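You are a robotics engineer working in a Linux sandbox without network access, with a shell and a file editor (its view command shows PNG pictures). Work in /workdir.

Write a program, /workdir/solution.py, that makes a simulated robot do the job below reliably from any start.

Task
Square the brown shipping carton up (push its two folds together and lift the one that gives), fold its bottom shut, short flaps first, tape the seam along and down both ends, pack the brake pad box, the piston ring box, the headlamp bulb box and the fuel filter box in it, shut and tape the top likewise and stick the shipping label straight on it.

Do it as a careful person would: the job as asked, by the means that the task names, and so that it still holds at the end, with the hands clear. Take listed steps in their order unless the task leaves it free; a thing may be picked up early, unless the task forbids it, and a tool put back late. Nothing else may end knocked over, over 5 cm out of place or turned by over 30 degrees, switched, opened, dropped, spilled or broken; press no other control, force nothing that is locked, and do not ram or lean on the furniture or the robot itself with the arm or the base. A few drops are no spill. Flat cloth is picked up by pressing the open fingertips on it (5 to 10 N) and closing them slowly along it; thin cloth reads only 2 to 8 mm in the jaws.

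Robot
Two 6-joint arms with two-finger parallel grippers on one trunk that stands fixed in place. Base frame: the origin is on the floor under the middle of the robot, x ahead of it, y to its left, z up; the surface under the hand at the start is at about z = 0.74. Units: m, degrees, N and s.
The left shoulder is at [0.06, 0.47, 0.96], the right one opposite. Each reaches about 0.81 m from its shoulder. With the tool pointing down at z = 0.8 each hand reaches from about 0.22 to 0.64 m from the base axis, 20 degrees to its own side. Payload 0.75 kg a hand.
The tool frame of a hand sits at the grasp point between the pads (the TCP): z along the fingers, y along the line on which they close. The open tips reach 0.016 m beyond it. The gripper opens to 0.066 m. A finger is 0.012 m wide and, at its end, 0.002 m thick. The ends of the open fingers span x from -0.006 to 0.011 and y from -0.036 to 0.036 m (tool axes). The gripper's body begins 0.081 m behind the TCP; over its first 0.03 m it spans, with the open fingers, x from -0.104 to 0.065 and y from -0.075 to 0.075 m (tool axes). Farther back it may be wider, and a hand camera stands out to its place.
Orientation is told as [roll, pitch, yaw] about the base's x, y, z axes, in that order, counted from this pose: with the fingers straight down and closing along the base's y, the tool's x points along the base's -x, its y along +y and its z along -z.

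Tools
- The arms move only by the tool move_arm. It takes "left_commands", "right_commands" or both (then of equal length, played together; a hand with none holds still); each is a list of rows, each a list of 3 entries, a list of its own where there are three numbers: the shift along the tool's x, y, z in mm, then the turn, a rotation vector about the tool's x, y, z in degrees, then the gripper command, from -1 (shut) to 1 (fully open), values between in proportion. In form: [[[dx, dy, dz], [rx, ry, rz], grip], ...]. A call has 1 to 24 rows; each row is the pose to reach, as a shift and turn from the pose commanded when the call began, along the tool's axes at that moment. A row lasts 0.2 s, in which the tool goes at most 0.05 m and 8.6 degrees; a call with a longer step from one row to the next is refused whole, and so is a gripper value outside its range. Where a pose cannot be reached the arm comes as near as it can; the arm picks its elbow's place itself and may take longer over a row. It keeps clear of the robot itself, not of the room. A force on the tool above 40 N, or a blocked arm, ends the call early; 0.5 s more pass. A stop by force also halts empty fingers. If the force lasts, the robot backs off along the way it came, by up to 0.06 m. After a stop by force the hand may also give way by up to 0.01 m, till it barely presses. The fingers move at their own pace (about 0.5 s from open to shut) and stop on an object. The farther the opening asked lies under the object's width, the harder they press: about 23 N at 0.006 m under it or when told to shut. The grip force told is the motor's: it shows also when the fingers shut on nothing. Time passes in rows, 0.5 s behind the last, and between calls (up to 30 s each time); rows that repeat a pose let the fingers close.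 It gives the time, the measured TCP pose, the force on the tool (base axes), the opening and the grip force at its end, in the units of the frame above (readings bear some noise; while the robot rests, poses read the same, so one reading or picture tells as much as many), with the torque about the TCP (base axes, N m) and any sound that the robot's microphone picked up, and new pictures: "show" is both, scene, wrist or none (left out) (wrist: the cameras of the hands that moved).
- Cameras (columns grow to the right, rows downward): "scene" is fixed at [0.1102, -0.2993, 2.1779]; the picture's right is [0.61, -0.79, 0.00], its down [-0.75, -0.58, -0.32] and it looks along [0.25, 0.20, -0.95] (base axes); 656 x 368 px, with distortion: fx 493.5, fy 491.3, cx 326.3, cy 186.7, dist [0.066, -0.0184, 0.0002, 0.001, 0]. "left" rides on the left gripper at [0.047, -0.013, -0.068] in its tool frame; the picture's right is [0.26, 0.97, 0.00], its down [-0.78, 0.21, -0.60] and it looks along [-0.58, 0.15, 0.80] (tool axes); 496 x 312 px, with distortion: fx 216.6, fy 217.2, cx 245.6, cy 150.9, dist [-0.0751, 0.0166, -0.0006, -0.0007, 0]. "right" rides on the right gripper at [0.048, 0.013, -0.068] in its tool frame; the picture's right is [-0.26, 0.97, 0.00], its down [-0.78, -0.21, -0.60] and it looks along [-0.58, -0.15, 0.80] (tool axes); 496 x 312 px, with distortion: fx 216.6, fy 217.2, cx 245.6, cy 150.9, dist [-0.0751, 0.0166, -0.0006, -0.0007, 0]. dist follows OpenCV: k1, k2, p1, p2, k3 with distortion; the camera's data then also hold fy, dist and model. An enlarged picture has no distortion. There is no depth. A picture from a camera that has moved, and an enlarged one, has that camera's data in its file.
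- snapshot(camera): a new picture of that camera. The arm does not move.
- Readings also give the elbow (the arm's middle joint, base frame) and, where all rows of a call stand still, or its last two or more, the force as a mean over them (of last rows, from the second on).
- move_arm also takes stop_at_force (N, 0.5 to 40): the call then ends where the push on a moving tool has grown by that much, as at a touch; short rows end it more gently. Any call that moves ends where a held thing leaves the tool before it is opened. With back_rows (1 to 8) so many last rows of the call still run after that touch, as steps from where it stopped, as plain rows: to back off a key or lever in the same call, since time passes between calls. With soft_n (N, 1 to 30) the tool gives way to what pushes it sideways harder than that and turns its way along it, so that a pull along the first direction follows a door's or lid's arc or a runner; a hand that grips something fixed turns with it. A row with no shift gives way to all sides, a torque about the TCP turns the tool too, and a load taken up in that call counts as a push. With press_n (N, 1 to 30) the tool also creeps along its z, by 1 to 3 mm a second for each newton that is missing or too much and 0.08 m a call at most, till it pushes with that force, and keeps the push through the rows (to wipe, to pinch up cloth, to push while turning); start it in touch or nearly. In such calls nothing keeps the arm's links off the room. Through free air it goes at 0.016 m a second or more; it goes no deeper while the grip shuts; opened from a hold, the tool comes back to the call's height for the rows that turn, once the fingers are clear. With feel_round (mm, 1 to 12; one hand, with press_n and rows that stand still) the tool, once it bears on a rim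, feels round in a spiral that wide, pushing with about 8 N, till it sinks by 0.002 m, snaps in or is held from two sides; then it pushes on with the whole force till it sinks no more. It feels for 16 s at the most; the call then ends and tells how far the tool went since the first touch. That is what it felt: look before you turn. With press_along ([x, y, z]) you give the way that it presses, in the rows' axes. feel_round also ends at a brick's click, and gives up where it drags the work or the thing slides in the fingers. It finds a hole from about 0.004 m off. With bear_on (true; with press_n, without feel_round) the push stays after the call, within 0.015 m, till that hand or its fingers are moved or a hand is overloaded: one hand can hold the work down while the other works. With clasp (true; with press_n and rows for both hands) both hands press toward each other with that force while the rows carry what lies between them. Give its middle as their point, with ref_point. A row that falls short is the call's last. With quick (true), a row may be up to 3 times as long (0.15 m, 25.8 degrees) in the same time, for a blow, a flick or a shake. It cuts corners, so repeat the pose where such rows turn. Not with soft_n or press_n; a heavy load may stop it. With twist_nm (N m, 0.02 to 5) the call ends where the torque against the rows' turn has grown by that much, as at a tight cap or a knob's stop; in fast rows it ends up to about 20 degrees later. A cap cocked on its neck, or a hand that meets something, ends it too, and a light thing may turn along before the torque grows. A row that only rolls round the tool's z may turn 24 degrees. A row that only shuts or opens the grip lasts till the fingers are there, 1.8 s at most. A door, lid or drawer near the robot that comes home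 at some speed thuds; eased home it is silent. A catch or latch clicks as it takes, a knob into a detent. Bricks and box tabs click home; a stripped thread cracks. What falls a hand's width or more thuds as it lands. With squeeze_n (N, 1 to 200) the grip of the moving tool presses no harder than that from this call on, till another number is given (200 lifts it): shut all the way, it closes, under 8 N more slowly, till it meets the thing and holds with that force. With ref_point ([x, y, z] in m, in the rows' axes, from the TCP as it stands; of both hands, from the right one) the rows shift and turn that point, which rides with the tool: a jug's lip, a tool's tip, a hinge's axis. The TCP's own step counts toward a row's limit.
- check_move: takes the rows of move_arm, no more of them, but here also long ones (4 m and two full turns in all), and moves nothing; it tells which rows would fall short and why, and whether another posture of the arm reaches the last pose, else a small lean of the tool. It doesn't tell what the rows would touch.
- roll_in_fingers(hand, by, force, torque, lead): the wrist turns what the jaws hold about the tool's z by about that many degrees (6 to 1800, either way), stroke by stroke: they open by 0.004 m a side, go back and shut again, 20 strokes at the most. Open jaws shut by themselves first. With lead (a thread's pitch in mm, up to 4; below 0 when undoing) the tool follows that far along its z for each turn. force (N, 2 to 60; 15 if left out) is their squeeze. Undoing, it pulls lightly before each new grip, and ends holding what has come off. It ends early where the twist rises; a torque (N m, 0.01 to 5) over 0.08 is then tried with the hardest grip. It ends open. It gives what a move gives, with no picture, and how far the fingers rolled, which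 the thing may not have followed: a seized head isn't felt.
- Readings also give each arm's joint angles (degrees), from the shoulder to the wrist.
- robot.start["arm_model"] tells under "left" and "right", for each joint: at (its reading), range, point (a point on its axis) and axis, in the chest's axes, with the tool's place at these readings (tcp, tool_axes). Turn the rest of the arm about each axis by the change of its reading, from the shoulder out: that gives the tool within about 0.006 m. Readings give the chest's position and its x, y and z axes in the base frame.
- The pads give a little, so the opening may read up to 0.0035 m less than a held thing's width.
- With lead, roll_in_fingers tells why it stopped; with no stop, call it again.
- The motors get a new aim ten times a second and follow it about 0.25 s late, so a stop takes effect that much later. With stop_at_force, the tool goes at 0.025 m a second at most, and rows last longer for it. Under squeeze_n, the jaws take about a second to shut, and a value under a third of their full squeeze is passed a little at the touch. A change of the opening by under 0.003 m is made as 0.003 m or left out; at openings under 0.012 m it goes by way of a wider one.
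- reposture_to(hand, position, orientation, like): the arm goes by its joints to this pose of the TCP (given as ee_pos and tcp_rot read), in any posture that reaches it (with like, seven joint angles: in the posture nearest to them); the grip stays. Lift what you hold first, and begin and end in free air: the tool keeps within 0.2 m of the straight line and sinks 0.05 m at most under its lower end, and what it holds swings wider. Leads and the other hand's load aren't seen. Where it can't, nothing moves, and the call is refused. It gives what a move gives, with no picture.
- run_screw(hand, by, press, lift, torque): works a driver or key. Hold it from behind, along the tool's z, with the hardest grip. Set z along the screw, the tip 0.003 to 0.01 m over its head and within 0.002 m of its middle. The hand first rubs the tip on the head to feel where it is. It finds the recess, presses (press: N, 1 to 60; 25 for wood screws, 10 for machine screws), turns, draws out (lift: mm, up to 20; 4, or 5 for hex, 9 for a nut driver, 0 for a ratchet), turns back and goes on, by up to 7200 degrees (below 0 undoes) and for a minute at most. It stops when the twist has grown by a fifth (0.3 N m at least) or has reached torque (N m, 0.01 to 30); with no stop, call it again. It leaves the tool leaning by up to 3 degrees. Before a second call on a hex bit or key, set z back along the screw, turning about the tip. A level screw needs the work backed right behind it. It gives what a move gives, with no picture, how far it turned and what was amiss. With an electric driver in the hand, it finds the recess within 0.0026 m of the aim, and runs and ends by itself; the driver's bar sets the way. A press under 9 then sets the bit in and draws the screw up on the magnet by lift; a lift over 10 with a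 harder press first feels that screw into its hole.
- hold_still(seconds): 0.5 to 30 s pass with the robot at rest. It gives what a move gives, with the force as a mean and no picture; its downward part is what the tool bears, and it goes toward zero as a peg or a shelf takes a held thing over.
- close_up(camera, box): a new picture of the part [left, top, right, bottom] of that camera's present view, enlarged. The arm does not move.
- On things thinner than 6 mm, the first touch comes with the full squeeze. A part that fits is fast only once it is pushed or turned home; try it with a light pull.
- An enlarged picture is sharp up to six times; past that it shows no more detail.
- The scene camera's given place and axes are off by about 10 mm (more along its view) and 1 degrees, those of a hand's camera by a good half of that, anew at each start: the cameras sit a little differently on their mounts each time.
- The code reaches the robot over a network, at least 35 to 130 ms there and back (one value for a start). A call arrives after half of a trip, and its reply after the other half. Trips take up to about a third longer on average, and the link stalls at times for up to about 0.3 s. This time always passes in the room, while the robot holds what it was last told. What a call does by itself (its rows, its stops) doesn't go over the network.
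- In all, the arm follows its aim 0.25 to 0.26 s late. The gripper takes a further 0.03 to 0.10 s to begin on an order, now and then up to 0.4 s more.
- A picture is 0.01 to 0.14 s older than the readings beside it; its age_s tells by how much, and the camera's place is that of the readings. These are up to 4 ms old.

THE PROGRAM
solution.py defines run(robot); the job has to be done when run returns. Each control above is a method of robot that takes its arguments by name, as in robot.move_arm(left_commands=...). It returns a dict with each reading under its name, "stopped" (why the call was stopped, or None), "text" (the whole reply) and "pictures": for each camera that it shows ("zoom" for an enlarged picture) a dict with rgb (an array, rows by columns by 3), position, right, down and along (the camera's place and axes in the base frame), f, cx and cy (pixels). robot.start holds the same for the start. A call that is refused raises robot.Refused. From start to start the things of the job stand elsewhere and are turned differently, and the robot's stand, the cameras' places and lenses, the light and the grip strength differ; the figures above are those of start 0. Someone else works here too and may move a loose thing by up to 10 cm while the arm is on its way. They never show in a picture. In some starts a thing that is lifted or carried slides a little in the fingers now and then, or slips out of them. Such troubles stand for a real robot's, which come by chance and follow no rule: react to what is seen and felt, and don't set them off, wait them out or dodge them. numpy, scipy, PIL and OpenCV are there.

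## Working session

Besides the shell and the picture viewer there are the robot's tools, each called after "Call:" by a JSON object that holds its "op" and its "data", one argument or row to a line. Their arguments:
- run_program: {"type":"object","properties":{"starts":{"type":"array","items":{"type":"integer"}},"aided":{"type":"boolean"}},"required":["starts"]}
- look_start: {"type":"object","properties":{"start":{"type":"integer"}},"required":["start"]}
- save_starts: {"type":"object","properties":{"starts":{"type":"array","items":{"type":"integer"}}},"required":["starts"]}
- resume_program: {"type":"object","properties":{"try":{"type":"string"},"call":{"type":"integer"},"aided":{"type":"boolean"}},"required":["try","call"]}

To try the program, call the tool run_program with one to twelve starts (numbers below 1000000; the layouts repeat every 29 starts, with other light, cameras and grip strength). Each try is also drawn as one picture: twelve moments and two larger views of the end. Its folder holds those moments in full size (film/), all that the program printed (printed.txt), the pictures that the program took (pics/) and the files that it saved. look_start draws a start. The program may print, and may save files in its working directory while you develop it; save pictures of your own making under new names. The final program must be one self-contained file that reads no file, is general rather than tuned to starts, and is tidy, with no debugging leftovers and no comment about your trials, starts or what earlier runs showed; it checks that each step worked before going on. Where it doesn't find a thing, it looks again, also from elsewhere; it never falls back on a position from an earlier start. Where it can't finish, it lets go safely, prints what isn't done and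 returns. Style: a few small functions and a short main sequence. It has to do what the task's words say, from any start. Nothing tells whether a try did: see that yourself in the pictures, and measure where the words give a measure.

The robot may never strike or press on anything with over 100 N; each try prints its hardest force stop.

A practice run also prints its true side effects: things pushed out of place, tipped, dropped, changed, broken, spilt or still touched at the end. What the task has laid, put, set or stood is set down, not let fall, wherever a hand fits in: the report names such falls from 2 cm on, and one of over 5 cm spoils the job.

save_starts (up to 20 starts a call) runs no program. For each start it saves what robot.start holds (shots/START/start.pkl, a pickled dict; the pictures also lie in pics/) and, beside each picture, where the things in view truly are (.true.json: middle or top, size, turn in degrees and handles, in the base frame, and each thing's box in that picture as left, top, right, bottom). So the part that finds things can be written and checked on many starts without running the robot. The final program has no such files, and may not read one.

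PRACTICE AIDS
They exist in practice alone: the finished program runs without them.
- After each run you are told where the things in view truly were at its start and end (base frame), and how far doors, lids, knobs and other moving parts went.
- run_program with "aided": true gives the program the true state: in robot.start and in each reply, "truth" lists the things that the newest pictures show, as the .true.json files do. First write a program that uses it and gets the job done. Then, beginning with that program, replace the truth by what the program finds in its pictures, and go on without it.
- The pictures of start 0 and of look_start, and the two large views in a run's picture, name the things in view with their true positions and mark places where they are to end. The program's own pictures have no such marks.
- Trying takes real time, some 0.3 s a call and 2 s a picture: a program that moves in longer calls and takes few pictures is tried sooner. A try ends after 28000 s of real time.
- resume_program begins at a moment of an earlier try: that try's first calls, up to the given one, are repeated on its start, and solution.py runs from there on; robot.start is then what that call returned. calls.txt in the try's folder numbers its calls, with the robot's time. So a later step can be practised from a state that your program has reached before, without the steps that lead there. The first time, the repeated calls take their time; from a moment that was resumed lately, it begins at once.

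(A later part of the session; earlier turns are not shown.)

```bash
cd /workdir && wc -l src/*.py && cat src/job.py
```

```text
  428 src/core.py
  222 src/dev.py
  848 src/job.py
  339 src/see.py
   73 src/things.py
 1910 total


# ---------------------------------------------------------------- the job

# For each look at the flat carton: the hand's heading off the arm's, its tilt and roll, and its distance.
VIEWPOINTS = ((60, 55, -160, 0.2), (0, 20, -60, 0.2), (-60, 40, -60, 0.22), (30, 40, 60, 0.22),
              (-30, 40, 0, 0.26), (60, 55, 160, 0.2), (-30, 55, 120, 0.2))


def viewpoint(target, rotation, distance):
    """The pose in which a hand's camera sees a point clear of the open fingers."""
    return pose(target - rotation @ vec(-0.4 * distance, 0, distance), rotation)


def first_found(what, least, fits):
    """The first of these fits that shows well enough; later ones, and the looks that they need, are not made."""
    for found, merit in fits:
        if merit > least:
            return found
    raise Trouble(f'the {what} was not found')


class Job:
    """The robot and what is known of its things."""

    def __init__(self, robot):
        self.arms = Arms(robot)
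        self.sight = Sight(robot, self.arms)
        self.carton = self.place = self.gun = self.gun_home = self.board = None
        self.goods, self.bare = {}, []
        self.arms.obstacles = {'table and boards': (pose(vec(0, 0, TABLE)), vec(2, 2, 0.07)),
                               'stand': (pose(vec(-0.1, 0, TABLE)), vec(0.27, 0.6, 0.1)),
                               'back of the table': (pose(vec(0.9, 0, TABLE)), vec(0.2, 1, 0.25))}

    def clear_view(self, frame, half, hands=SIDE):
        """Swings arms aside until they hide nothing of this box from the scene camera."""
        points = at(frame, half * list(product(*(np.linspace(-1, 1, int(size / 0.03) + 2) for size in half))))
        for hand in hands:
            now = self.arms.joints(hand)
            bends = [raised(now, up)[1:3] for up in (0, 15, 35)] + [(12, 77)]
            choices = [vec(swing, *bend, *now[3:]) for swing in np.arange(now[0], -110, -12) for bend in bends]
            choices = [now] + [joints for joints in choices if self.arms.clearance(hand, [joints]) > 0.04]
            self.arms.swing(hand, min(choices, key=lambda joints: self.sight.hidden(points, *arm_balls(hand, joints)).sum()))

    def peer(self, hand, target, rotation, distance):
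        self.arms.grip({hand: OPEN}, 1)
        self.arms.travel(hand, viewpoint(target, rotation, distance))
        return self.sight.wrist(hand)

    def views(self, frame, half, hands=SIDE):
        """Views of a box: from the scene camera, and then from several sides with the nearest of the hands that are free."""
        self.clear_view(frame, half, hands)
        middle = frame[:3, 3]
        yield self.sight.scene(middle, 0.12 + 0.9 * half.max())
        for hand in sorted(hands, key=lambda hand: SIDE[hand] * (0.1 - middle[1]))[:1]:
            for az in (-20, 25):
                yield self.peer(hand, middle, lean(azimuth(middle - SHOULDER[hand]) + az, 10), 0.26)

    def expect(self, **changes):
        self.carton = replace(self.carton, **changes)
        self.arms.obstacles['carton'] = self.carton.bounds()

    def look(self, *others, loose=(), hands=SIDE):
        """Measures the carton anew; it stands as expected or in one of these other ways."""
        frame, half = self.carton.bounds()
        self.expect(**vars(first_found('carton', 6, (max((view.carton(guess, loose) for guess in (self.carton, *others)), key=second)
                                                     for view in self.views(frame, half + 0.01, hands)))))
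        return self.carton

    def confirm(self):
        """With the hands about to take hold, checks that nobody has moved the carton."""
        view = self.sight.scene(self.carton.point(0, 0, 0), 0.3)
        carton, merit = view.carton(self.carton)
        if apart(carton.level, self.carton.level)[0] > 0.012 and merit > 5 + view.support(carton_faces(self.carton, view.eye)):
            self.expect(**vars(carton))
            raise Trouble('the carton was moved')

    def attempt(self, action, what, tries=3, hands=SIDE):
        """Repeats an action until it goes without trouble."""
        for _ in range(tries):
            try:
                return action()
            except Trouble as trouble:
                print(f'Trouble in trying to {what}: {trouble}')
                self.arms.withdraw(hands)
        raise Trouble(f'could not {what}')

    def until(self, done, action, what, tries=3):
        """Repeats an action until its check passes."""
        for _ in range(tries):
            if done():
                return
            with suppress(Trouble):
                self.attempt(action, what, 1)
        if not done():
            raise Trouble(f'could not {what}')


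def work_place(gun, distance):
    """A place on the table beside the tape board that both arms reach, side on to the left shoulder."""
    handle = at(gun, GUN_HANDLE)
    places = [vec(x, y, 0.96) for x in np.arange(max(0.345, handle[0] - 0.022), 0.5, 0.005)
              for y in handle[1] - np.arange(0.235, 0.4, 0.005)]
    best = min(places, key=lambda place: 3 * abs(norm(place - SHOULDER[LEFT]) - distance) + abs(place[0] - 0.38)
               + 5 * max(norm(place - SHOULDER[RIGHT]) - 0.635, 0))
    return dict(x=best[0], y=best[1], az=azimuth(best - SHOULDER[LEFT]) + 99)


def is_easy(arms, hand, frame):
    joints = postures(hand, frame)[0]
    return (0.25 < stretch(hand, frame) < REACH and joint_room(hand, [frame], joints) > 6
            and abs(joints[4]) > 20 and arms.clearance(hand, [joints]) > 0.035)


def calibrate(job):
    """Looks at the flat carton from many sides with both hands, since the joints lie degrees off their readings."""
    arms, carton, shots = job.arms, job.look(), []
    for hand, side in SIDE.items():
        target = carton.point(0.06 * side, 0, 0)
        for az, tilt, roll, distance in VIEWPOINTS:
            frame = viewpoint(target, lean(azimuth(target - SHOULDER[hand]) + side * az, tilt, side * roll), distance)
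            if is_easy(arms, hand, frame):
                arms.swing(hand, postures(hand, frame)[0])
                view = job.sight.wrist(hand)
                shots.append((hand, arms.joints(hand), view))
        if norm(job.look().point(0.2, 0, 0) - carton.point(0.2, 0, 0)) > 0.008:
            raise Trouble('the carton was moved')
    job.expect(**vars(job.sight.calibrate(carton, shots + [(SCENE, None, job.sight.scene(carton.point(0, 0, 0), 0.33))])))


def find_gun(job, hands=SIDE):
    guess, reach = (vec(0.62, 0.26, 0), (0.14, 0.17)) if job.gun is None else (place_of(job.gun), (0.12, 0.12))
    views = job.views(pose(vec(*guess[:2], TABLE) + (-0.15, 0.04, 0)), vec(0.08, 0, 0.03) + (*reach, 0), hands)
    job.gun = first_found('tape gun', 9, (view.gun(guess, reach) for view in views))


def survey(job):
    job.carton = first_found('carton', 9, (max((view.carton(Carton(0.43, y, 95, FLAT, True)) for y in (-0.08, 0.08)), key=second)
                                           for view in job.views(pose(vec(0.43, 0, TABLE)), vec(0.2, 0.33, 0.02))))
    job.attempt(lambda: calibrate(job), 'calibrate the arms')
    find_gun(job)
    board = first_found('spares board', 9, (view.find(lambda frame: sheet(frame, SPARES_BOARD), BOARD, vec(0.48, -0.38, 0), (0.16, 0.18), range(0, 180, 8))
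                                            for view in job.views(pose(vec(0.48, -0.38, TABLE)), vec(0.2, 0.24, 0.02))))
    job.gun_home, job.place, job.board = job.gun, work_place(job.gun, 0.52), (board, vec(*SPARES_BOARD / 2, 0.05))


def to_gun(job, point):
    return GUN_HANDLE[1] - at(inv(job.gun), point)[1]


class Squeeze:
    """Where the hands go as the lying carton opens, with its left fold drawn away from the tape gun."""

    def __init__(self, job):
        self.arms, self.carton = job.arms, job.carton
        self.along = heading(self.carton.az)
        self.pitch = turn(self.along, -12)  # hands in line with the forearms give way less
        self.first = vec(self.carton.x, self.carton.y, TABLE) + self.along * self.carton.half_length
        self.first_room = to_gun(job, self.first)

    def room(self, shear):
        gained = 0.2 * (np.cos(np.radians(max(self.carton.shear, 32))) - np.cos(np.radians(shear)))
        return np.clip(self.first_room + gained, self.first_room, max(self.first_room, 0.22))

    def wall(self, shear):
        return Z * np.sin(np.radians(shear)) - self.along * np.cos(np.radians(shear))

    def left_fold(self, shear):
        return self.first - self.along * (self.room(shear) - self.first_room)

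    def push(self, shear):
        """The force on the right fold: toward the left fold at first, then down the wall so that nothing slides."""
        squeeze = np.interp(shear, (20, 34, 45, 60, 72, 84), (18, 14.5, 11, 8, 6, 0))
        bearing = np.interp(shear, (70, 84, 105, 135), (0, 14, 12, 5))
        return (squeeze * unit(0.24 * self.along - 0.17 * self.wall(shear))
                + min(bearing, 4) * self.wall(shear + 90) - bearing * self.wall(shear))

    def left(self, shear, share=1.0):
        """The left fingertips as a stop: leaning on the table, their front edge is level with the crease."""
        tilt = np.interp(self.room(shear), (0.115, 0.145, 0.17, 0.21), (12, 20, 20, 36))
        risen = np.interp(shear, (20, 40), (0, 1))
        frame = pose(self.left_fold(shear) + 0.003 * self.along + 0.005 * risen * Z, self.pitch @ lean(self.carton.az + 180, tilt))
        return self.arms.pushing(LEFT, frame, -share * self.push(min(shear, 70)) * (1, 1, 0) - 7 * (share > 0) * (1 - risen) * Z)

    def right(self, shear, share=1.0):
        """The flank of the right fingers on the other fold, rolling over it as it rises."""
        fold = self.left_fold(shear) - 0.244 * self.along + 0.17 * self.wall(shear) + 0.008 * Z
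        frame = pose(fold, self.pitch @ lean(self.carton.az, np.interp(shear, (30, 80), (14, -35)), 90))
        return self.arms.pushing(RIGHT, frame @ pose((0, -0.005, 0.013)), share * self.push(shear))

    def both(self, shear, share=1.0):
        return {LEFT: self.left(shear, share), RIGHT: self.right(shear, share)}

    def parted(self, shear, gap):
        return {hand: shifted(frame, gap * SIDE[hand] * self.along) for hand, frame in self.both(shear, 0).items()}


def drag(job, shift):
    """Slides the flat carton lengthwise with the left fingertips."""
    arms, along = job.arms, heading(job.carton.az)
    frame = pose(job.carton.point(0.02, 0, 0.007), lean(job.carton.az + 180, 12))
    arms.grip({LEFT: SHUT}, 1)
    arms.travel(LEFT, shifted(frame, 0.04 * Z))
    arms.touch({LEFT: frame})
    arms.move({LEFT: arms.pushing(LEFT, shifted(frame, shift * along), 4 * np.sign(shift) * along - 7 * Z)}, 0.04)
    arms.move({LEFT: [shifted(frame, shift * along + height * Z) for height in (0.005, 0.05)]})


def best_shift(job):
    """How far the flat carton should slide for a fingertip to fit between each fold and the board beside it."""
    def room(shift):
        left, right = (job.carton.point(shift + side * job.carton.half_length, 0, 0) for side in (1, -1))
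        corners = [job.carton.point(shift - job.carton.half_length, across, 0) for across in (-0.137, 0.137)]
        return min((to_gun(job, left) - 0.095) / 3, box_distance(right, *job.board) - 0.025,
                   box_distance(corners, *job.board).min() + 0.005, 0.017) - 0.1 * abs(shift)

    return max(np.arange(-0.06, 0.06, 0.003), key=room)


def squeeze_open(job, gap, rise):
    """Pushes the two folds together, lifts the right one and takes it well past square, since card springs back."""
    arms, squeeze, start = job.arms, Squeeze(job), job.carton.shear
    along, parted = squeeze.along, squeeze.parted(start, gap)

    def push_to(shears, share=1.0):
        """Gives the distance between the hands afterwards."""
        arms.move(together([squeeze.both(shear, share) for shear in shears]), 0.045, 20)
        span = apart(arms.pose(LEFT), arms.pose(RIGHT))[0]
        if span < norm(0.24 * along - 0.17 * squeeze.wall(shears[-1])) - 0.02:
            raise Trouble('a fingertip slipped off its fold')
        return span

    arms.grip({LEFT: SHUT, RIGHT: SHUT}, 1)
    for hand, frame in parted.items():
        arms.travel(hand, shifted(frame, 0.09 * Z), frame, *(squeeze.both(shear)[hand] for shear in sweep(start, 86)))
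    arms.reach(lifted(parted, 0.02))
    job.confirm()
    if start < 5:
        heights = arms.touch(parted)
        hand = max(heights, key=heights.get)
        if heights[hand] > TABLE + 0.008:
            arms.shift({LEFT: 0.07 * Z, RIGHT: 0.07 * Z})
            drag(job, -0.012 * SIDE[hand])
            raise Trouble('no room for a finger beside a fold')
        arms.lag[RIGHT] += rise * Z
    else:
        arms.reach({RIGHT: parted[RIGHT]})
        arms.touch({LEFT: parted[LEFT]})
    push_to([start], 0.45)
    if start < 20:
        try:
            flat = push_to([start + 7], 0.55)
            push_to([start + 9])
            if flat - push_to([start + 18, start + 32]) < 0.007:
                raise Trouble('the folds did not give')
        except Trouble:
            arms.move(together([squeeze.both(start + 6, 0.45), lifted(parted, 0.008)]), 0.06)
            raise
        start += 38
    push_to(sweep(min(start, 80), 86, 6))
    away = squeeze.left(86, 0)
    arms.move({LEFT: [shifted(away, 0.03 * along + 0.03 * Z), shifted(away, 0.16 * along + 0.17 * Z)]})
    arms.move({RIGHT: [squeeze.right(shear) for shear in sweep(94, 141)]}, 0.05)
    arms.wait(4.5)
    arms.move({RIGHT: [shifted(squeeze.right(135, 0), height * Z) for height in (0.02, 0.12)]}, 0.05)
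    middle = squeeze.left_fold(90) - 0.124 * along
    job.expect(x=middle[0], y=middle[1], shear=90)


def is_square(job):
    """The scene camera tells the skew of a lying carton badly, so the right hand's looks into its open end."""
    carton = job.look(*(replace(job.carton, shear=shear) for shear in {FLAT, 25, 57, 90} - {job.carton.shear}))
    if carton.shear > 12:
        job.expect(**vars(job.peer(RIGHT, carton.point(0, 0, 0), lean(carton.az - 55, 25), 0.26).carton(carton)[0]))
    return abs(job.carton.shear - 90) < 12


def square_up(job):
    gaps, rises = cycle((0.008, 0.008, 0.012, 0.012)), cycle((0, 0.005, 0.009))
    job.look()
    if abs(best_shift(job)) > 0.008:
        drag(job, best_shift(job))
    job.until(lambda: is_square(job), lambda: squeeze_open(job, next(gaps), next(rises)), 'square the carton up', tries=10)


def turn_up(job):
    """Pinches a short flap of the lying carton and stands it at the work place, that end up."""
    arms, carton = job.arms, job.carton
    goal = replace(carton, lying=False, **job.place)
    sagged = replace(goal, shear=90 if goal.based else 78).hinge(NEAR) @ inv(goal.hinge(NEAR))  # its weight skews an open tube
    goal = sagged @ goal.frame
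    pinch = pose(carton.on_flap(NEAR, carton.flaps[NEAR], FLAP - 0.03))
< truncated lines 300-530 >
...ob.gun @ GUN_GRIP, job.gun_home @ GUN_GRIP)[0] > 0.025:  # someone has given it another place
        job.gun_home = job.gun
    job.gun = job.gun_home
    arms.move({LEFT: gun_way(job)[::-1]}, 0.12)
    arms.tool[LEFT] = 0 * Z
    arms.reach({LEFT: shifted(gun_grip(job), 0.004 * Z)}, 0.06)
    arms.grip({LEFT: 0.4})
    arms.move({LEFT: shifted(gun_grip(job), 0.15 * Z)})


def take_hold(job, frame, way, forces):
    """Presses the roller on the card, harder and then to either side, until the tape is heard to take."""
    arms = job.arms
    for aside in np.outer((0, 0.016, -0.016), job.carton.frame[:3, 1]):
        arms.relax([LEFT])
        arms.reach({LEFT: shifted(frame, aside - 0.024 * way)}, 0.08, 0.004)
        for force in forces:
            arms.heard = ''
            arms.track({LEFT: shifted(frame, aside)}, {LEFT: force * way})
            if 'rip' in arms.heard:
                return aside, force
        arms.move({LEFT: shifted(frame, aside - 0.024 * way)}, 0.08)
    raise Trouble('the tape did not take')


def roll_off(job, frames, way, forces, least=0):
    """Lays tape along these poses until the roller runs off the edge of the face that it presses on."""
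    arms, way = job.arms, job.carton.frame[:3, :3] @ way
    aside, force = take_hold(job, frames[0], way, forces)
    depths = []
    for frame in frames:
        arms.track({LEFT: shifted(frame, aside)}, {LEFT: max(force + 1.5, least) * way})
        depths.append(-arms.error(LEFT, frame) @ way)
        if depths[-1] > np.median(depths) + 0.014:
            break
    arms.relax([LEFT])


def tape_top(job, end):
    """From the middle of the seam to one end."""
    start, tilts = (0.035, (20, 10)) if end > 0 else (0.045, (10, 0))
    job.arms.reach({LEFT: gun_at(job, start, 0.095, tilts[0])}, 0.1, 0.005)
    frames = [gun_at(job, start + end * gone, FACE + 0.012, np.interp(gone, (0, 0.06), tilts), 0, 1)
              for gone in np.arange(0, 0.18 - end * start, 0.02)]
    roll_off(job, frames, -Z, (5, 8, 10), 10)
    job.arms.move({LEFT: gun_at(job, end * 0.165, 0.05, tilts[1])}, 0.08)


def tape_wall(job, end):
    """Down first and then up over the edge, since the roller may be a finger's width higher or lower than the arm reads."""
    tilt, side = (58, 3) if end > 0 else (-6, 0)
    job.arms.reach({LEFT: gun_at(job, end * 0.17, 0.03, tilt, 0, side)}, 0.1, 0.005)
    frames = [gun_at(job, end * 0.136, up, tilt, 0, side) for up in (0.022, 0.008, *np.arange(-0.006, 0.11, 0.015))]
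    roll_off(job, frames, -end * X, (3, 5.5, 7, 8.5))
    job.arms.move({LEFT: gun_at(job, end * 0.11, 0.105, tilt, 0, side)}, 0.06)


def lay_tape(job):
    """Tapes toward and down each end that is still bare. The first stroke holds the flaps, and frees the right hand from the seam."""
    arms = job.arms
    try:
        for end in job.bare:
            tape_top(job, end)
            job.expect(taped=True)
            if arms.grips[RIGHT] == OPEN:
                arms.shift({RIGHT: 0.04 * Z})
                steady(job)
            tape_wall(job, end)
    finally:
        if arms.holds(LEFT):
            roller = at(inv(job.carton.frame) @ arms.pose(LEFT), arms.tool[LEFT])
            arms.shift({LEFT: max(0.11 - roller[2], 0) * Z}, 0.08)
            arms.move({LEFT: gun_at(job, roller[0] / 2, 0.11, 0, 0.1)}, 0.1, 25)
            put_gun_back(job)


def seal(job):
    job.attempt(lambda: shut_and_hold(job), 'fold the long flaps')
    job.attempt(lambda: take_gun(job), 'take the tape gun', hands=[LEFT])
    lay_tape(job)
    job.arms.draw_back(RIGHT)


def tape_spots(carton, end):
    """Frames every 2 cm along the seam from its middle to one end, and down that end."""
    spots = [pose(vec(end * along, 0, FACE)) for along in np.arange(0.01, 0.12, 0.02)]
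    return carton.frame @ [*spots, *(pose(vec(end * 0.124, 0, FACE - down), turn(Y, 90 * end)) for down in (0.012, 0.03, 0.048))]


def is_sealed(job):
    """Looks from above and from both ends for places that lack tape."""
    job.bare = (1, -1)
    if job.carton.taped:
        job.expect(flaps=(90, 90, 90, 90))
        carton = job.look()
        views = [job.sight.scene(carton.point(0, 0, FACE), 0.2)]
        views += [job.peer(hand, carton.point(0.124 * SIDE[hand], 0, 0.03), lean(carton.az + az, 15), 0.15)
                  for hand, az in ((RIGHT, 10), (LEFT, -130))]
        job.bare = [end for end in job.bare if min(max(view.tape(spot) for view in views) for spot in tape_spots(carton, end)) < 0.07]
    return not job.bare


def shut_and_tape(job):
    spread(job)
    job.until(lambda: is_sealed(job), lambda: seal(job), 'shut and tape the carton')


def clasping(middle, az, roll, tilt, gap=0.0):
    """Both hands on the end walls; fingertips hold only when they stand nearly square to the card."""
    aims = {LEFT: turn(X, -50) @ lean(180, tilt - 6, 180), RIGHT: turn(X, -38) @ lean(0, tilt)}
    return {hand: pose(middle, turn(Z, az) @ turn(X, roll)) @ pose(side * (0.126 + gap) * X, aims[hand]) for hand, side in SIDE.items()}


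def lay_down(job):
    """Clasps the taped carton near one side, so that it swings over when lifted, and lays it down open end first."""
    arms, az, first = job.arms, job.carton.az, job.carton.point(0, 0.06, 0.004)
    goal = Carton(0.44, at(job.gun, GUN_HANDLE)[1] - 0.32, 90, lying=True, based=True)
    shift = vec(0.39, goal.y, first[2]) - first
    way = [(first, az, 0, 72)] * 2
    way += [(first + share * shift + 0.02 * Z, az + share * (90 - az), 0, 72 + 14 * share) for share in (0, 0.3, 0.6, 1)]
    way += [(vec(x, goal.y, TABLE + height), 90, roll, tilt) for x, height, roll, tilt in (
        (0.405, 0.175, 18, 86), (0.42, 0.192, 36, 86), (0.43, 0.205, 52, 86), (0.44, 0.215, 62, 86),
        (0.44, 0.185, 62, 84), (0.44, 0.16, 62, 80), (0.44, 0.147, 62, 80), (0.44, 0.142, 62, 80))]
    come_down(job, [clasping(*way[0], 0.025), *(clasping(*step) for step in way)], SHUT, 0.09)
    arms.move(clasping(*way[0]), 0.04)
    for step in way:
        arms.track(clasping(*step), {hand: -9 * side * heading(step[1]) for hand, side in SIDE.items()})
    arms.move(clasping(*way[-1]), 0.05)
    arms.shift({hand: vec(0, 0.02 * side, 0.008) for hand, side in SIDE.items()}, 0.05)
    arms.move(lifted(clasping(*way[-1][:3], 60, 0.04), 0.1))
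    job.carton = goal
    job.expect()


def tip_over(job):
    before, tumbled = job.carton, Carton(0.46, job.carton.y, 90, based=True)
    turned_only = replace(before, x=0.46, az=90)
    job.until(lambda: job.look(before, tumbled, turned_only).based, lambda: lay_down(job), 'tip the carton over')
    job.place = work_place(job.gun, 0.555)


def berth(job, name):
    """Where a box is to stand: three lengthwise in a row and the last across them, clear of the short flaps' swing."""
    across, up, az = {BRAKE: (-0.04, 0, 0), RING: (0.04, 0, 0), BULB: (0, 0, 0), FILTER: (0, GOODS[BULB][2], 90)}[name]
    return job.carton.frame @ pose(vec(0, across, FLOOR + up + GOODS[name][2] / 2), turn(Z, az))


def placing(job, name):
    """The hand's pose at a box's berth, leant off the flaps and toward the shoulder, and its hold on the box."""
    box = berth(job, name)
    across = at(inv(job.carton.frame), box[:3, 3])[1]
    top = (GOODS[name][2] / 2 - 0.017) * Z
    if name == FILTER:
        hold = pose(top, lean(0, 0))
        return within_reach(RIGHT, box @ pose(0 * Z, turn(Z, 180)) @ hold), hold
    hold = pose(top, lean(0, 15))
    return within_reach(RIGHT, box @ pose(abs(across) / 6 * Z, turn(X, 350 * across)) @ hold), hold


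def pick(job, name, hold, destination):
    def effort(box):
        grip = shifted(box @ hold, 0.03 * Z)
        return 20 * apart(grip, within_reach(RIGHT, grip))[1] + norm(postures(RIGHT, grip)[0] - postures(RIGHT, destination)[0])

    def look():
        seen = first_found(name, 2.5, [job.sight.wrist(RIGHT).box(name, box[2, 3] - GOODS[name][2] / 2)])
        job.goods[name] = pose(seen[:3, 3], box[:3, :3] @ turn(Z, wrapped(azimuth(seen[:3, 0]) - azimuth(box[:3, 0]), 180)))
        return job.goods[name] @ hold

    arms, box = job.arms, min((job.goods[name] @ pose(0 * Z, turn(Z, az)) for az in (0, 180)), key=effort)
    arms.grip({RIGHT: OPEN}, 1)
    arms.travel(RIGHT, shifted(box @ hold, 0.09 * Z), box @ hold)
    grasp(arms, RIGHT, box @ hold, look, 0.04)
    arms.grip({RIGHT: SHUT}, 5)
    check_hold(arms, RIGHT, GOODS[name][1])
    arms.move({RIGHT: shifted(arms.goal(RIGHT), 0.1 * Z)})


def put_in(job, name):
    arms, (frame, hold) = job.arms, placing(job, name)
    above = shifted(frame, 0.012 * heading(job.carton.az) + (0.985 - frame[2, 3]) * Z)
    if name == BULB:
        part_boxes(job)
    pick(job, name, hold, above)
    arms.travel(RIGHT, above, frame)
    arms.reach({RIGHT: [blend(above, frame, 0.7), shifted(frame, 0.015 * Z)]}, 0.1)
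    arms.move({RIGHT: shifted(frame, -0.003 * Z)}, 0.04)
    arms.grip({RIGHT: opened(GOODS[name][1] + 0.014)})
    arms.move({RIGHT: [shifted(frame, 0.03 * Z), above]})
    job.goods[name] = berth(job, name)


def part_boxes(job):
    """Opens the fingers between the two flat boxes, which slides them to the walls."""
    arms, frame = job.arms, job.carton.frame @ pose((FLOOR + 0.008) * Z, lean(0, 15))
    above = shifted(frame, 0.012 * heading(job.carton.az) + 0.2 * Z)
    arms.grip({RIGHT: SHUT}, 1)
    arms.travel(RIGHT, above, frame)
    arms.reach({RIGHT: [blend(above, frame, 0.7), shifted(frame, 0.03 * Z)]}, 0.1)
    arms.reach({RIGHT: frame}, 0.05)
    for width in (0.02, 0.032, 0.043, 0.02):
        arms.grip({RIGHT: opened(width)}, 1)
    arms.move({RIGHT: [shifted(frame, 0.03 * Z), above]})


def inside(job, frame):
    return box_distance(frame[:3, 3], job.carton.level, vec(0.11, 0.08, 1)) < 0


def look_at_box(job, name, place, az, distance):
    floor = BOARD if box_distance(place[:3, 3], *job.board) < 0 else TABLE
    if inside(job, place):
        floor, distance = berth(job, name)[2, 3] - GOODS[name][2] / 2, 0.21
    target = vec(*place[:2, 3], floor + 0.02)
    return job.peer(RIGHT, target, lean(azimuth(target - SHOULDER[RIGHT]) + az, 0), distance).box(name, floor)


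def box_sightings(job, name):
    """Looks for a box where it should be, then on the board, in the carton and between them, and checks each hint from close by."""
    board, carton = job.board[0], job.carton.level
    for az in (-20, 30):
        if name in job.goods:
            yield look_at_box(job, name, job.goods[name], az, 0.13)
        for place in (board, carton, pose((board + carton)[:3, 3] / 2)):
            hint, merit = look_at_box(job, name, place, az, 0.24)
            if merit > 1.5 and hint[1, 3] < job.carton.y + 0.13:
                yield look_at_box(job, name, hint, az, 0.13)


def packed(job, name):
    job.look()
    job.goods[name] = first_found(name, 4.5, box_sightings(job, name))
    return inside(job, job.goods[name])


def pack(job):
    for name in GOODS:
        job.until(lambda: packed(job, name), lambda: put_in(job, name), f'pack the {name}', tries=4)


def label_hand(job, hang):
    """The left hand's pose when the label's free end touches the left flap and the rest stands at this angle."""
    end = job.carton.point(-LABEL[0] / 2, 0.038, FACE + 0.003)
    toward = heading(job.carton.az) * np.cos(np.radians(hang)) + Z * np.sin(np.radians(hang))
    return pose(end + (LABEL[0] - 0.012) * toward, lean(job.carton.az - 180, 46, -90))


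def take_label(job):
    """Pinches the edge that stands out from the feeder, and brings the label over the carton from its far end."""
    guess = place_of(job.gun_home @ pose(GUN_HANDLE + (0.155, 0.164, 0)))
    views = job.views(pose(vec(*guess[:2], FEEDER)), vec(0.1, 0.1, 0.01))
    label = first_found('label', 5, (view.label(FEEDER, guess, (0.11, 0.11)) for view in views))
    label = first_found('label', 5, [job.peer(LEFT, label[:3, 3], lean(0, 30, -90), 0.13).label(FEEDER, place_of(label), (0.03, 0.03))])
    arms, along = job.arms, label[:3, 0]
    pinch, over = label @ pose(vec(0.012 - LABEL[0] / 2, 0, -0.002), lean(0, 68, -90)), shifted(label_hand(job, 40), 0.03 * Z)
    before = shifted(pinch, 0.008 * Z - 0.036 * along)
    way = [shifted(pinch, vec(*rise)) for rise in ((-0.02, 0, 0.04), (-0.04, 0, 0.14))]
    way += [pose(blend(way[-1], over, share)[:3, 3], lean((job.carton.az - 180) * share, 68 - 22 * share, -90)) for share in np.linspace(0.1, 1, 10)]
    arms.grip({LEFT: 0.3}, 1)
    arms.travel(LEFT, shifted(before, 0.08 * Z), before, pinch, *way, label_hand(job, 0))
    arms.reach({LEFT: before})
    arms.reach({LEFT: pinch}, 0.05)
    arms.grip({LEFT: SHUT}, 4)
    arms.move({LEFT: way[:2]}, 0.05)
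    arms.move({LEFT: way[2:]})
    arms.reach({LEFT: over})


def stick_label(job):
    """Lays the label down from its free end, holds it there while the left hand lets go, and presses it on."""
    arms = job.arms
    take_label(job)
    for hang in (40, 30, 20, 10, 0):
        arms.track({LEFT: label_hand(job, hang)})
    arms.grip({RIGHT: SHUT}, 1)
    above = pose(job.carton.point(-0.035, 0.038, FACE + 0.06), lean(job.carton.az + 58, 42))
    arms.travel(RIGHT, above)
    bear_on(arms, on_top(job, -0.035, 0.038, tilt=40), 8)
    arms.grip({LEFT: -0.7})
    last = label_hand(job, 0)
    arms.move({LEFT: [shifted(last, 0.022 * heading(job.carton.az) + 0.008 * Z),
                      pose(job.carton.point(0.08, 0.08, FACE + 0.08), lean(job.carton.az - 160, 35, -65))]}, 0.04)
    for along in (0, 0.04):
        arms.shift({RIGHT: 0.015 * Z})
        bear_on(arms, on_top(job, along, 0.038, tilt=40), 8)
    arms.withdraw()


def is_labelled(job):
    carton = job.look()
    middle = carton.frame @ pose(vec(0, 0.038, FACE))
    label, merit = job.sight.scene(middle[:3, 3], 0.2).label(middle[2, 3], place_of(middle), (0.04, 0.04))
    if merit > 5 and abs(wrapped(place_of(label)[2] - carton.az, 180)) > 8:
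        raise Trouble('the label has stuck askew')
    return merit > 5


def put_label_on(job):
    job.until(lambda: is_labelled(job), lambda: stick_label(job), 'stick the label on')


STEPS = (('find the things', survey),
         ('square the carton up', square_up),
         ('stand it bottom up', stand_up),
         ('spread the long bottom flaps', spread),
         ('fold the short bottom flaps', fold_short_flaps),
         ('shut and tape the bottom', shut_and_tape),
         ('tip it over', tip_over),
         ('stand it top up', stand_up),
         ('spread the long top flaps', spread),
         ('pack the four boxes', pack),
         ('fold the short top flaps', fold_short_flaps),
         ('shut and tape the top', shut_and_tape),
         ('stick the label on', put_label_on))


def run(robot):
    job = Job(robot)
    for done, (_, step) in enumerate(STEPS):
        try:
            step(job)
        except Trouble as trouble:
            job.arms.withdraw()
            print(f'Stopped: {trouble}. Not done:', ', '.join(what for what, _ in STEPS[done:]))
            return
    print('The carton is packed, taped and labelled.')
```

Call:
{"op": "resume_program", "data": {
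  "try": "136_start27",
  "call": 57,
  "aided": true
}}

```text
start 27: the program ran to its end; ended at 631 s after 344 calls; force stops 2, the hardest at 40 N; side effects: none; picture: runs/137_start27/film.png
truly, at the start (base frame, m): brake pad box middle [0.511, -0.202, 0.764], turned -38.0 degrees; brown shipping carton inside top [0.438, 0.194, 0.828], turned -90.0 degrees; piston ring box middle [0.455, -0.285, 0.76], turned -31.0 degrees; headlamp bulb box middle [0.635, -0.287, 0.769], turned -33.0 degrees; fuel filter box middle [0.578, -0.37, 0.768], turned -36.0 degrees; shipping label middle [0.605, 0.572, 0.824], turned -90.0 degrees; brown shipping carton left bottom flap middle [0.392, 0.23, 0.749], turned to 0.0 degrees (shut 90.0, open 0.0); brown shipping carton front bottom flap middle [0.388, 0.195, 0.742], turned to 0.0 degrees (shut 90.0, open 0.0); brown shipping carton left wall middle [0.482, 0.229, 0.749], turned to 2.0 degrees (shut 90.0, open 0.0); brown shipping carton back bottom flap middle [0.387, 0.025, 0.752], turned to 0.0 degrees (shut 90.0, open 0.0); brown shipping carton back wall middle [0.481, 0.024, 0.752], turned to 178.0 degrees (shut 90.0, open 0.0); brown shipping carton left top flap middle [0.572, 0.229, 0.749], turned to 0.0 degrees (shut 90.0, open 0.0); brown shipping carton front top flap middle [0.576, 0.194, 0.742], turned to 0.0 degrees (shut 90.0, open 0.0); orange work t-shirt middle [0.582, -0.693, 0.788], its own corners (two of the hem, then the upper outer ends) [[0.582, -0.564, 0.754], [0.607, -0.701, 0.746], [0.46, -0.59, 0.745], [0.647, -0.614, 0.745]], the middle of its top edge [0.553, -0.822, 0.749], 13% lying open; laundry basket middle [0.565, -0.695, 0.782], turned -90.0 degrees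; brown shipping carton back top flap middle [0.575, 0.024, 0.752], turned to 0.0 degrees (shut 90.0, open 0.0)
truly, at the end (base frame, m): brown shipping carton middle [0.451, 0.063, 0.742], turned -90.0 degrees; brake pad box middle [0.504, -0.25, 0.764], turned -5.0 degrees; brown shipping carton inside top [0.406, 0.063, 0.828], turned -90.0 degrees; piston ring box middle [0.451, -0.299, 0.76], turned -30.0 degrees; headlamp bulb box middle [0.634, -0.289, 0.769], turned -32.0 degrees; fuel filter box middle [0.579, -0.373, 0.768], turned -36.0 degrees; shipping label middle [0.605, 0.572, 0.824], turned -90.0 degrees; brown shipping carton left wall middle [0.452, 0.184, 0.829], turned to 89.7 degrees (shut 90.0, open 0.0); brown shipping carton back bottom flap middle [0.357, 0.063, 0.915], turned to 0.1 degrees (shut 90.0, open 0.0); brown shipping carton left bottom flap middle [0.362, 0.185, 0.829], turned to -0.2 degrees (shut 90.0, open 0.0); brown shipping carton left top flap middle [0.542, 0.184, 0.829], turned to 0.0 degrees (shut 90.0, open 0.0); brown shipping carton right bottom flap middle [0.36, -0.059, 0.828], turned to 0.3 degrees (shut 90.0, open 0.0); red tape gun middle [0.543, 0.426, 0.778], turned 0.0 degrees; brown shipping carton back wall middle [0.451, 0.062, 0.915], turned to 90.3 degrees (shut 90.0, open 0.0); brown shipping carton right wall middle [0.45, -0.059, 0.829], turned to 89.7 degrees (shut 90.0, open 0.0); tape board middle [0.545, 0.49, 0.75], turned -90.0 degrees
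truly, parts that move: brown shipping carton left bottom flap turns from 90 (shut) to 0 (open) degrees: 0 at the start, -0.2 to 1.4 on the way, -0.2 at the end; brown shipping carton front bottom flap turns from 90 (shut) to 0 (open) degrees: 0 at the start, 0 to 0.6 on the way, 0.6 at the end; brown shipping carton left wall turns from 90 (shut) to 0 (open) degrees: 2 at the start, 2 to 135 on the way, 89.7 at the end; brown shipping carton back bottom flap turns from 90 (shut) to 0 (open) degrees: 0 at the start, 0 to 0.2 on the way, 0.1 at the end; brown shipping carton back wall turns from 90 (shut) to 0 (open) degrees: 178 at the start, 45 to 178 on the way, 90.3 at the end; brown shipping carton left top flap turns from 90 (shut) to 0 (open) degrees: 0 at the start, 0 to 0 on the way, 0 at the end; brown shipping carton front top flap turns from 90 (shut) to 0 (open) degrees: 0 at the start, 0 to 0.2 on the way, 0.2 at the end; brown shipping carton back top flap turns from 90 (shut) to 0 (open) degrees: 0 at the start, 0 to 0.2 on the way, 0.2 at the end
```

```bash
cd /workdir && sed -n 298,532p src/job.py
```

```text
    arms.reach({RIGHT: backed(carton.frame @ pinch, 0.055)})
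    job.confirm()
    arms.reach({RIGHT: carton.frame @ pinch}, 0.08)
    arms.grip({RIGHT: SHUT})
    arms.move({RIGHT: way}, 0.2, 42)
    arms.move({RIGHT: shifted(goal @ pinch, 0.003 * Z)}, 0.04)
    arms.grip({RIGHT: 0.2})
    arms.move({RIGHT: backed(arms.goal(RIGHT), 0.08)})
    job.expect(lying=False, **job.place)


def stand_up(job):
    before = job.carton
    job.until(lambda: not job.look(before).lying, lambda: turn_up(job), 'stand the carton up')


def together(steps):
    return {hand: [step[hand] for step in steps] for hand in SIDE}


def lifted(frames, height):
    return {hand: shifted(frame, height * Z) for hand, frame in frames.items()}


def come_down(job, steps, grip, lift=0.07):
    """Lowers both hands to the first of these pairs of poses, in postures that suit them all."""
    arms = job.arms
    arms.grip({LEFT: grip, RIGHT: grip}, 1)
    for hand, path in together(steps).items():
        arms.travel(hand, shifted(path[0], lift * Z), *path)
    arms.reach(lifted(steps[0], lift / 2 + 0.01))
    job.confirm()
    arms.reach(steps[0], tolerance=0.004)


def pinching_long_flaps(carton, angle):
    return {hand: carton.hinge(flap) @ pose(0 * Z, turn(Y, -angle)) @ pose((FLAP - 0.026) * Z, lean(-90 * SIDE[hand], -22 * SIDE[hand]))
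            for hand, flap in LONG_FLAPS.items()}


def carry_and_spread(job):
    """Pinches both long flaps, takes the carton to the work place, trues it and bends the flaps out of the way."""
    arms, carton = job.arms, job.carton
    goal = replace(carton, shear=90, **job.place)
    past = replace(goal, shear=90 + np.clip(0.8 * (90 - carton.shear), -15, 15))
    angle = min(np.mean(carton.flaps[2:]), -6)
    found = {hand: pinching_long_flaps(carton, min(carton.flaps[flap], -6))[hand] for hand, flap in LONG_FLAPS.items()}
    steps = [found, lifted(found, 0.02), lifted(pinching_long_flaps(past, angle), 0.02)]
    steps += [pinching_long_flaps(past, bent) for bent in sweep(angle, -48)]
    come_down(job, steps, 0.4)
    arms.grip({LEFT: SHUT, RIGHT: SHUT})
    arms.move(together(steps[1:]), 0.08)
    arms.wait(4)
    arms.move(together([pinching_long_flaps(goal, bent) for bent in sweep(-48, -28)]), 0.08)
    arms.grip({LEFT: 0.2, RIGHT: 0.2})
    arms.move({hand: backed(arms.goal(hand), 0.07) for hand in SIDE})
    job.expect(shear=90, flaps=(*carton.flaps[:2], -28, -28), **job.place)


def in_place(job):
    carton, place = job.look(loose=LONG_FLAPS.values()), job.place
    return (np.hypot(carton.x - place['x'], carton.y - place['y']) < 0.02 and abs(carton.az - place['az']) < 6
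            and abs(carton.shear - 90) < 8 and max(carton.flaps[2:]) < -18)


def spread(job):
    job.until(lambda: in_place(job), lambda: carry_and_spread(job), 'put the carton in place with its long flaps spread')


def bend_in(job):
    """Straddles both short flaps and pushes them in at once, far enough for them to spring back to level."""
    arms, carton = job.arms, job.carton
    start = min(carton.flaps[:2])

    def width(angle):
        return np.interp(angle, (60, 95), (0.042, 0.024))

    def hands(angle):
        state = replace(carton, shear=np.interp(angle, (5, 60), (carton.shear, 90)))
        radius, tilt = np.interp(angle, (70, 110), (0.064, 0.061)), np.interp(angle, (20, 60, 110, 150), (18, 26, 22, 6))
        return {hand: pose(state.on_flap(flap, angle, radius, 0.002) + 0.008 * heading(state.az + 90),
                           lean(azimuth(-state.hinge(flap)[:3, 0]), tilt, -90 * side)) @ pose(-side * width(angle) / 2 * Y)
                for flap, (hand, side) in zip((FAR, NEAR), SIDE.items())}

    angles = sweep(start - 14, 158, 16)
    come_down(job, [*map(hands, angles)], opened(width(angles[0])))
    for angle in (*angles[1:], angles[-1]):
        arms.grips.update({hand: opened(width(angle)) for hand in SIDE})
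        arms.track(hands(angle))
    arms.wait(3.5)
    arms.relax()
    arms.move(together([*map(hands, sweep(150, 95, 20)), lifted(hands(95), 0.12)]), 0.1)
    job.expect(flaps=(90, 90, *carton.flaps[2:]))


def fold_short_flaps(job):
    job.until(lambda: min(job.look(loose=(NEAR, FAR)).flaps[:2]) > 85, lambda: bend_in(job), 'fold the short flaps')


def on_top(job, along, across, az=58, tilt=54):
    """The right hand's pose on the shut carton, coming from its right side."""
    return pose(job.carton.point(along, across, FACE + 0.003), lean(job.carton.az + az, tilt))


def bear_on(arms, frame, force):
    height = max(arms.pose(RIGHT)[2, 3] - frame[2, 3], 0.016)
    arms.reach({RIGHT: shifted(frame, height * Z)}, 0.08, 0.004)
    arms.lag[RIGHT][2] = SAG
    arms.move({RIGHT: [shifted(frame, 0.01 * Z), arms.pushing(RIGHT, frame, -force * Z)]}, 0.04)


def spanning_seam(job):
    return on_top(job, -0.067, 0.003, 40)


def beside_seam(job):
    return on_top(job, -0.01, -0.062)


def bend_shut(job):
    """Folds both long flaps down with fingertips that stand square enough to grip; the right hand then spans the seam."""
    arms, carton = job.arms, job.carton
    askew = azimuth(carton.point(0, 0, 0) - SHOULDER[LEFT]) + 24  # in line with the forearm the wrist would have to flip

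    def hands(angle, off=0.003):
        radius, tilt = np.interp(angle, (50, 90), (0.066, 0.056)), np.interp(angle, (0, 60), (66, 42))
        ways = {LEFT: askew, RIGHT: carton.az + np.interp(angle, (20, 80), (72, 58))}
        return {hand: pose(carton.on_flap(flap, angle, radius, off), lean(ways[hand], tilt)) for hand, flap in LONG_FLAPS.items()}

    def pushes(angle, force):
        return {hand: carton.on_flap(flap, angle, 0, -force) - carton.on_flap(flap, angle, 0) for hand, flap in LONG_FLAPS.items()}

    start = min(*carton.flaps[2:], SPRUNG[LEFT_FLAP])
    angles = sweep(start, 90, 9)
    later = [{**hands(90), RIGHT: frame} for frame in (spanning_seam(job), beside_seam(job))]
    come_down(job, [hands(start, 0.035), *map(hands, angles), *later], SHUT, 0.08)
    for angle in angles:
        arms.track(hands(angle), pushes(angle, np.interp(angle - start, (0, 30), (1, 4.5))), firm=False)
    last = hands(90)
    arms.track(last, pushes(90, 10))
    job.expect(flaps=(90, 90, 90, 90))
    arms.wait(4)
    arms.shift({RIGHT: 0.062 * Z}, 0.05)
    arms.grip({RIGHT: OPEN}, 1)
    bear_on(arms, spanning_seam(job), 12)
    arms.move({LEFT: [shifted(last[LEFT], 0.02 * Z), backed(last[LEFT], 0.12)]})


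def shut_and_hold(job):
    job.look(replace(job.carton, flaps=SPRUNG), loose=LONG_FLAPS.values())
    bend_shut(job)
    view = next(job.views(*job.carton.bounds(), [LEFT]))
    (carton, merit), (_, against) = (view.carton(replace(job.carton, flaps=(90, 90, 90, left)), reach=0.01) for left in (90, SPRUNG[LEFT_FLAP]))
    if against > merit + 10 or job.arms.pose(RIGHT)[2, 3] > carton.point(0, 0, FACE + 0.016)[2]:
        raise Trouble('a long flap is not down')
    if merit > 6 and apart(carton.level, job.carton.level)[0] < 0.015:
        job.expect(**vars(carton))


def steady(job):
    """Bears on the carton beside the seam with the right hand, so that the gun neither pushes it away nor tips it."""
    job.arms.grip({RIGHT: SHUT}, 1)
    job.arms.travel(RIGHT, shifted(beside_seam(job), 0.04 * Z))
    bear_on(job.arms, beside_seam(job), 15)


def gun_at(job, along, up, tilt, across=0.0, side=0.0):
    """The left hand's pose for the gun's roller here on the carton, its handle tilted forward and to the left."""
    upright = np.column_stack([-Z, -X, Y])
    return job.carton.frame @ pose(vec(along, across, up), turn(Y, tilt) @ upright @ turn(Y, side)) @ GUN_HELD


def gun_grip(job):
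    """The left hand's pose on the lying gun, leant off the carton as far as the hand's width calls for."""
    grip, room = job.gun @ GUN_GRIP, to_gun(job, job.carton.point(0.124, 0.089, 0))
    return turned(grip, grip[:3, 3], job.gun[:3, 0], -np.interp(room, (0.068, 0.096), (15, 0)))


def gun_way(job):
    """From above the gun's place to the carton's left side."""
    grip = gun_grip(job)
    return [shifted(grip, 0.13 * Z + 0.04 * job.gun[:3, 0]), pose(vec(*grip[:2, 3], 1.04), lean(0, 5, 180)),
            gun_at(job, 0.04, 0.1, 10, 0.18)]


def grasp(arms, hand, grip, look, height):
    """Lowers an open hand to a grip, once a look from just above finds the thing between the fingers."""
    for _ in range(3):
        arms.reach({hand: shifted(grip, height * Z)}, 0.08)
        before, grip = grip, look()
        if np.less(apart(before, grip), (0.006, 5)).all():
            arms.reach({hand: shifted(grip, 0.6 * height * Z)}, 0.08)
            arms.approach({hand: grip})
            return arms.reach({hand: grip})
    raise Trouble('it does not keep its place')


def check_hold(arms, hand, width):
    if abs(arms.opening(hand) - width) > 0.007:
        arms.grip({hand: OPEN})
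        raise Trouble('the fingers missed it')


def take_gun(job):
    """Lifts the handle in a light grip, so that it swings to its stop on the hand, and only then grips hard."""
    def look():
        job.gun = first_found('tape gun', 3, [job.sight.wrist(LEFT).gun(place_of(job.gun), (0.04, 0.04))])
        return gun_grip(job)

    arms = job.arms
    find_gun(job, [LEFT])
    arms.grip({LEFT: OPEN}, 1)
    arms.travel(LEFT, shifted(gun_grip(job), 0.12 * Z), gun_grip(job), *gun_way(job))
    grasp(arms, LEFT, look(), look, 0.055)
    arms.grip({LEFT: SHUT}, 7, squeeze_n=10)
    check_hold(arms, LEFT, 0.02)
    way = gun_way(job)
    arms.move({LEFT: [shifted(gun_grip(job), 0.07 * Z + 0.012 * job.gun[:3, 0]), way[0]]}, 0.08)
    arms.grip({LEFT: SHUT}, 4, squeeze_n=200)
    arms.tool[LEFT] = inv(GUN_HELD)[:3, 3]
    arms.move({LEFT: way[1:]}, 0.12)


def put_gun_back(job):
    arms = job.arms
    if apart(job.gun @ GUN_GRIP, job.gun_home @ GUN_GRIP)[0] > 0.025:  # someone has given it another place
        job.gun_home = job.gun
    job.gun = job.gun_home
    arms.move({LEFT: gun_way(job)[::-1]}, 0.12)
    arms.tool[LEFT] = 0 * Z
    arms.reach({LEFT: shifted(gun_grip(job), 0.004 * Z)}, 0.06)
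    arms.grip({LEFT: 0.4})
    arms.move({LEFT: shifted(gun_grip(job), 0.15 * Z)})
```

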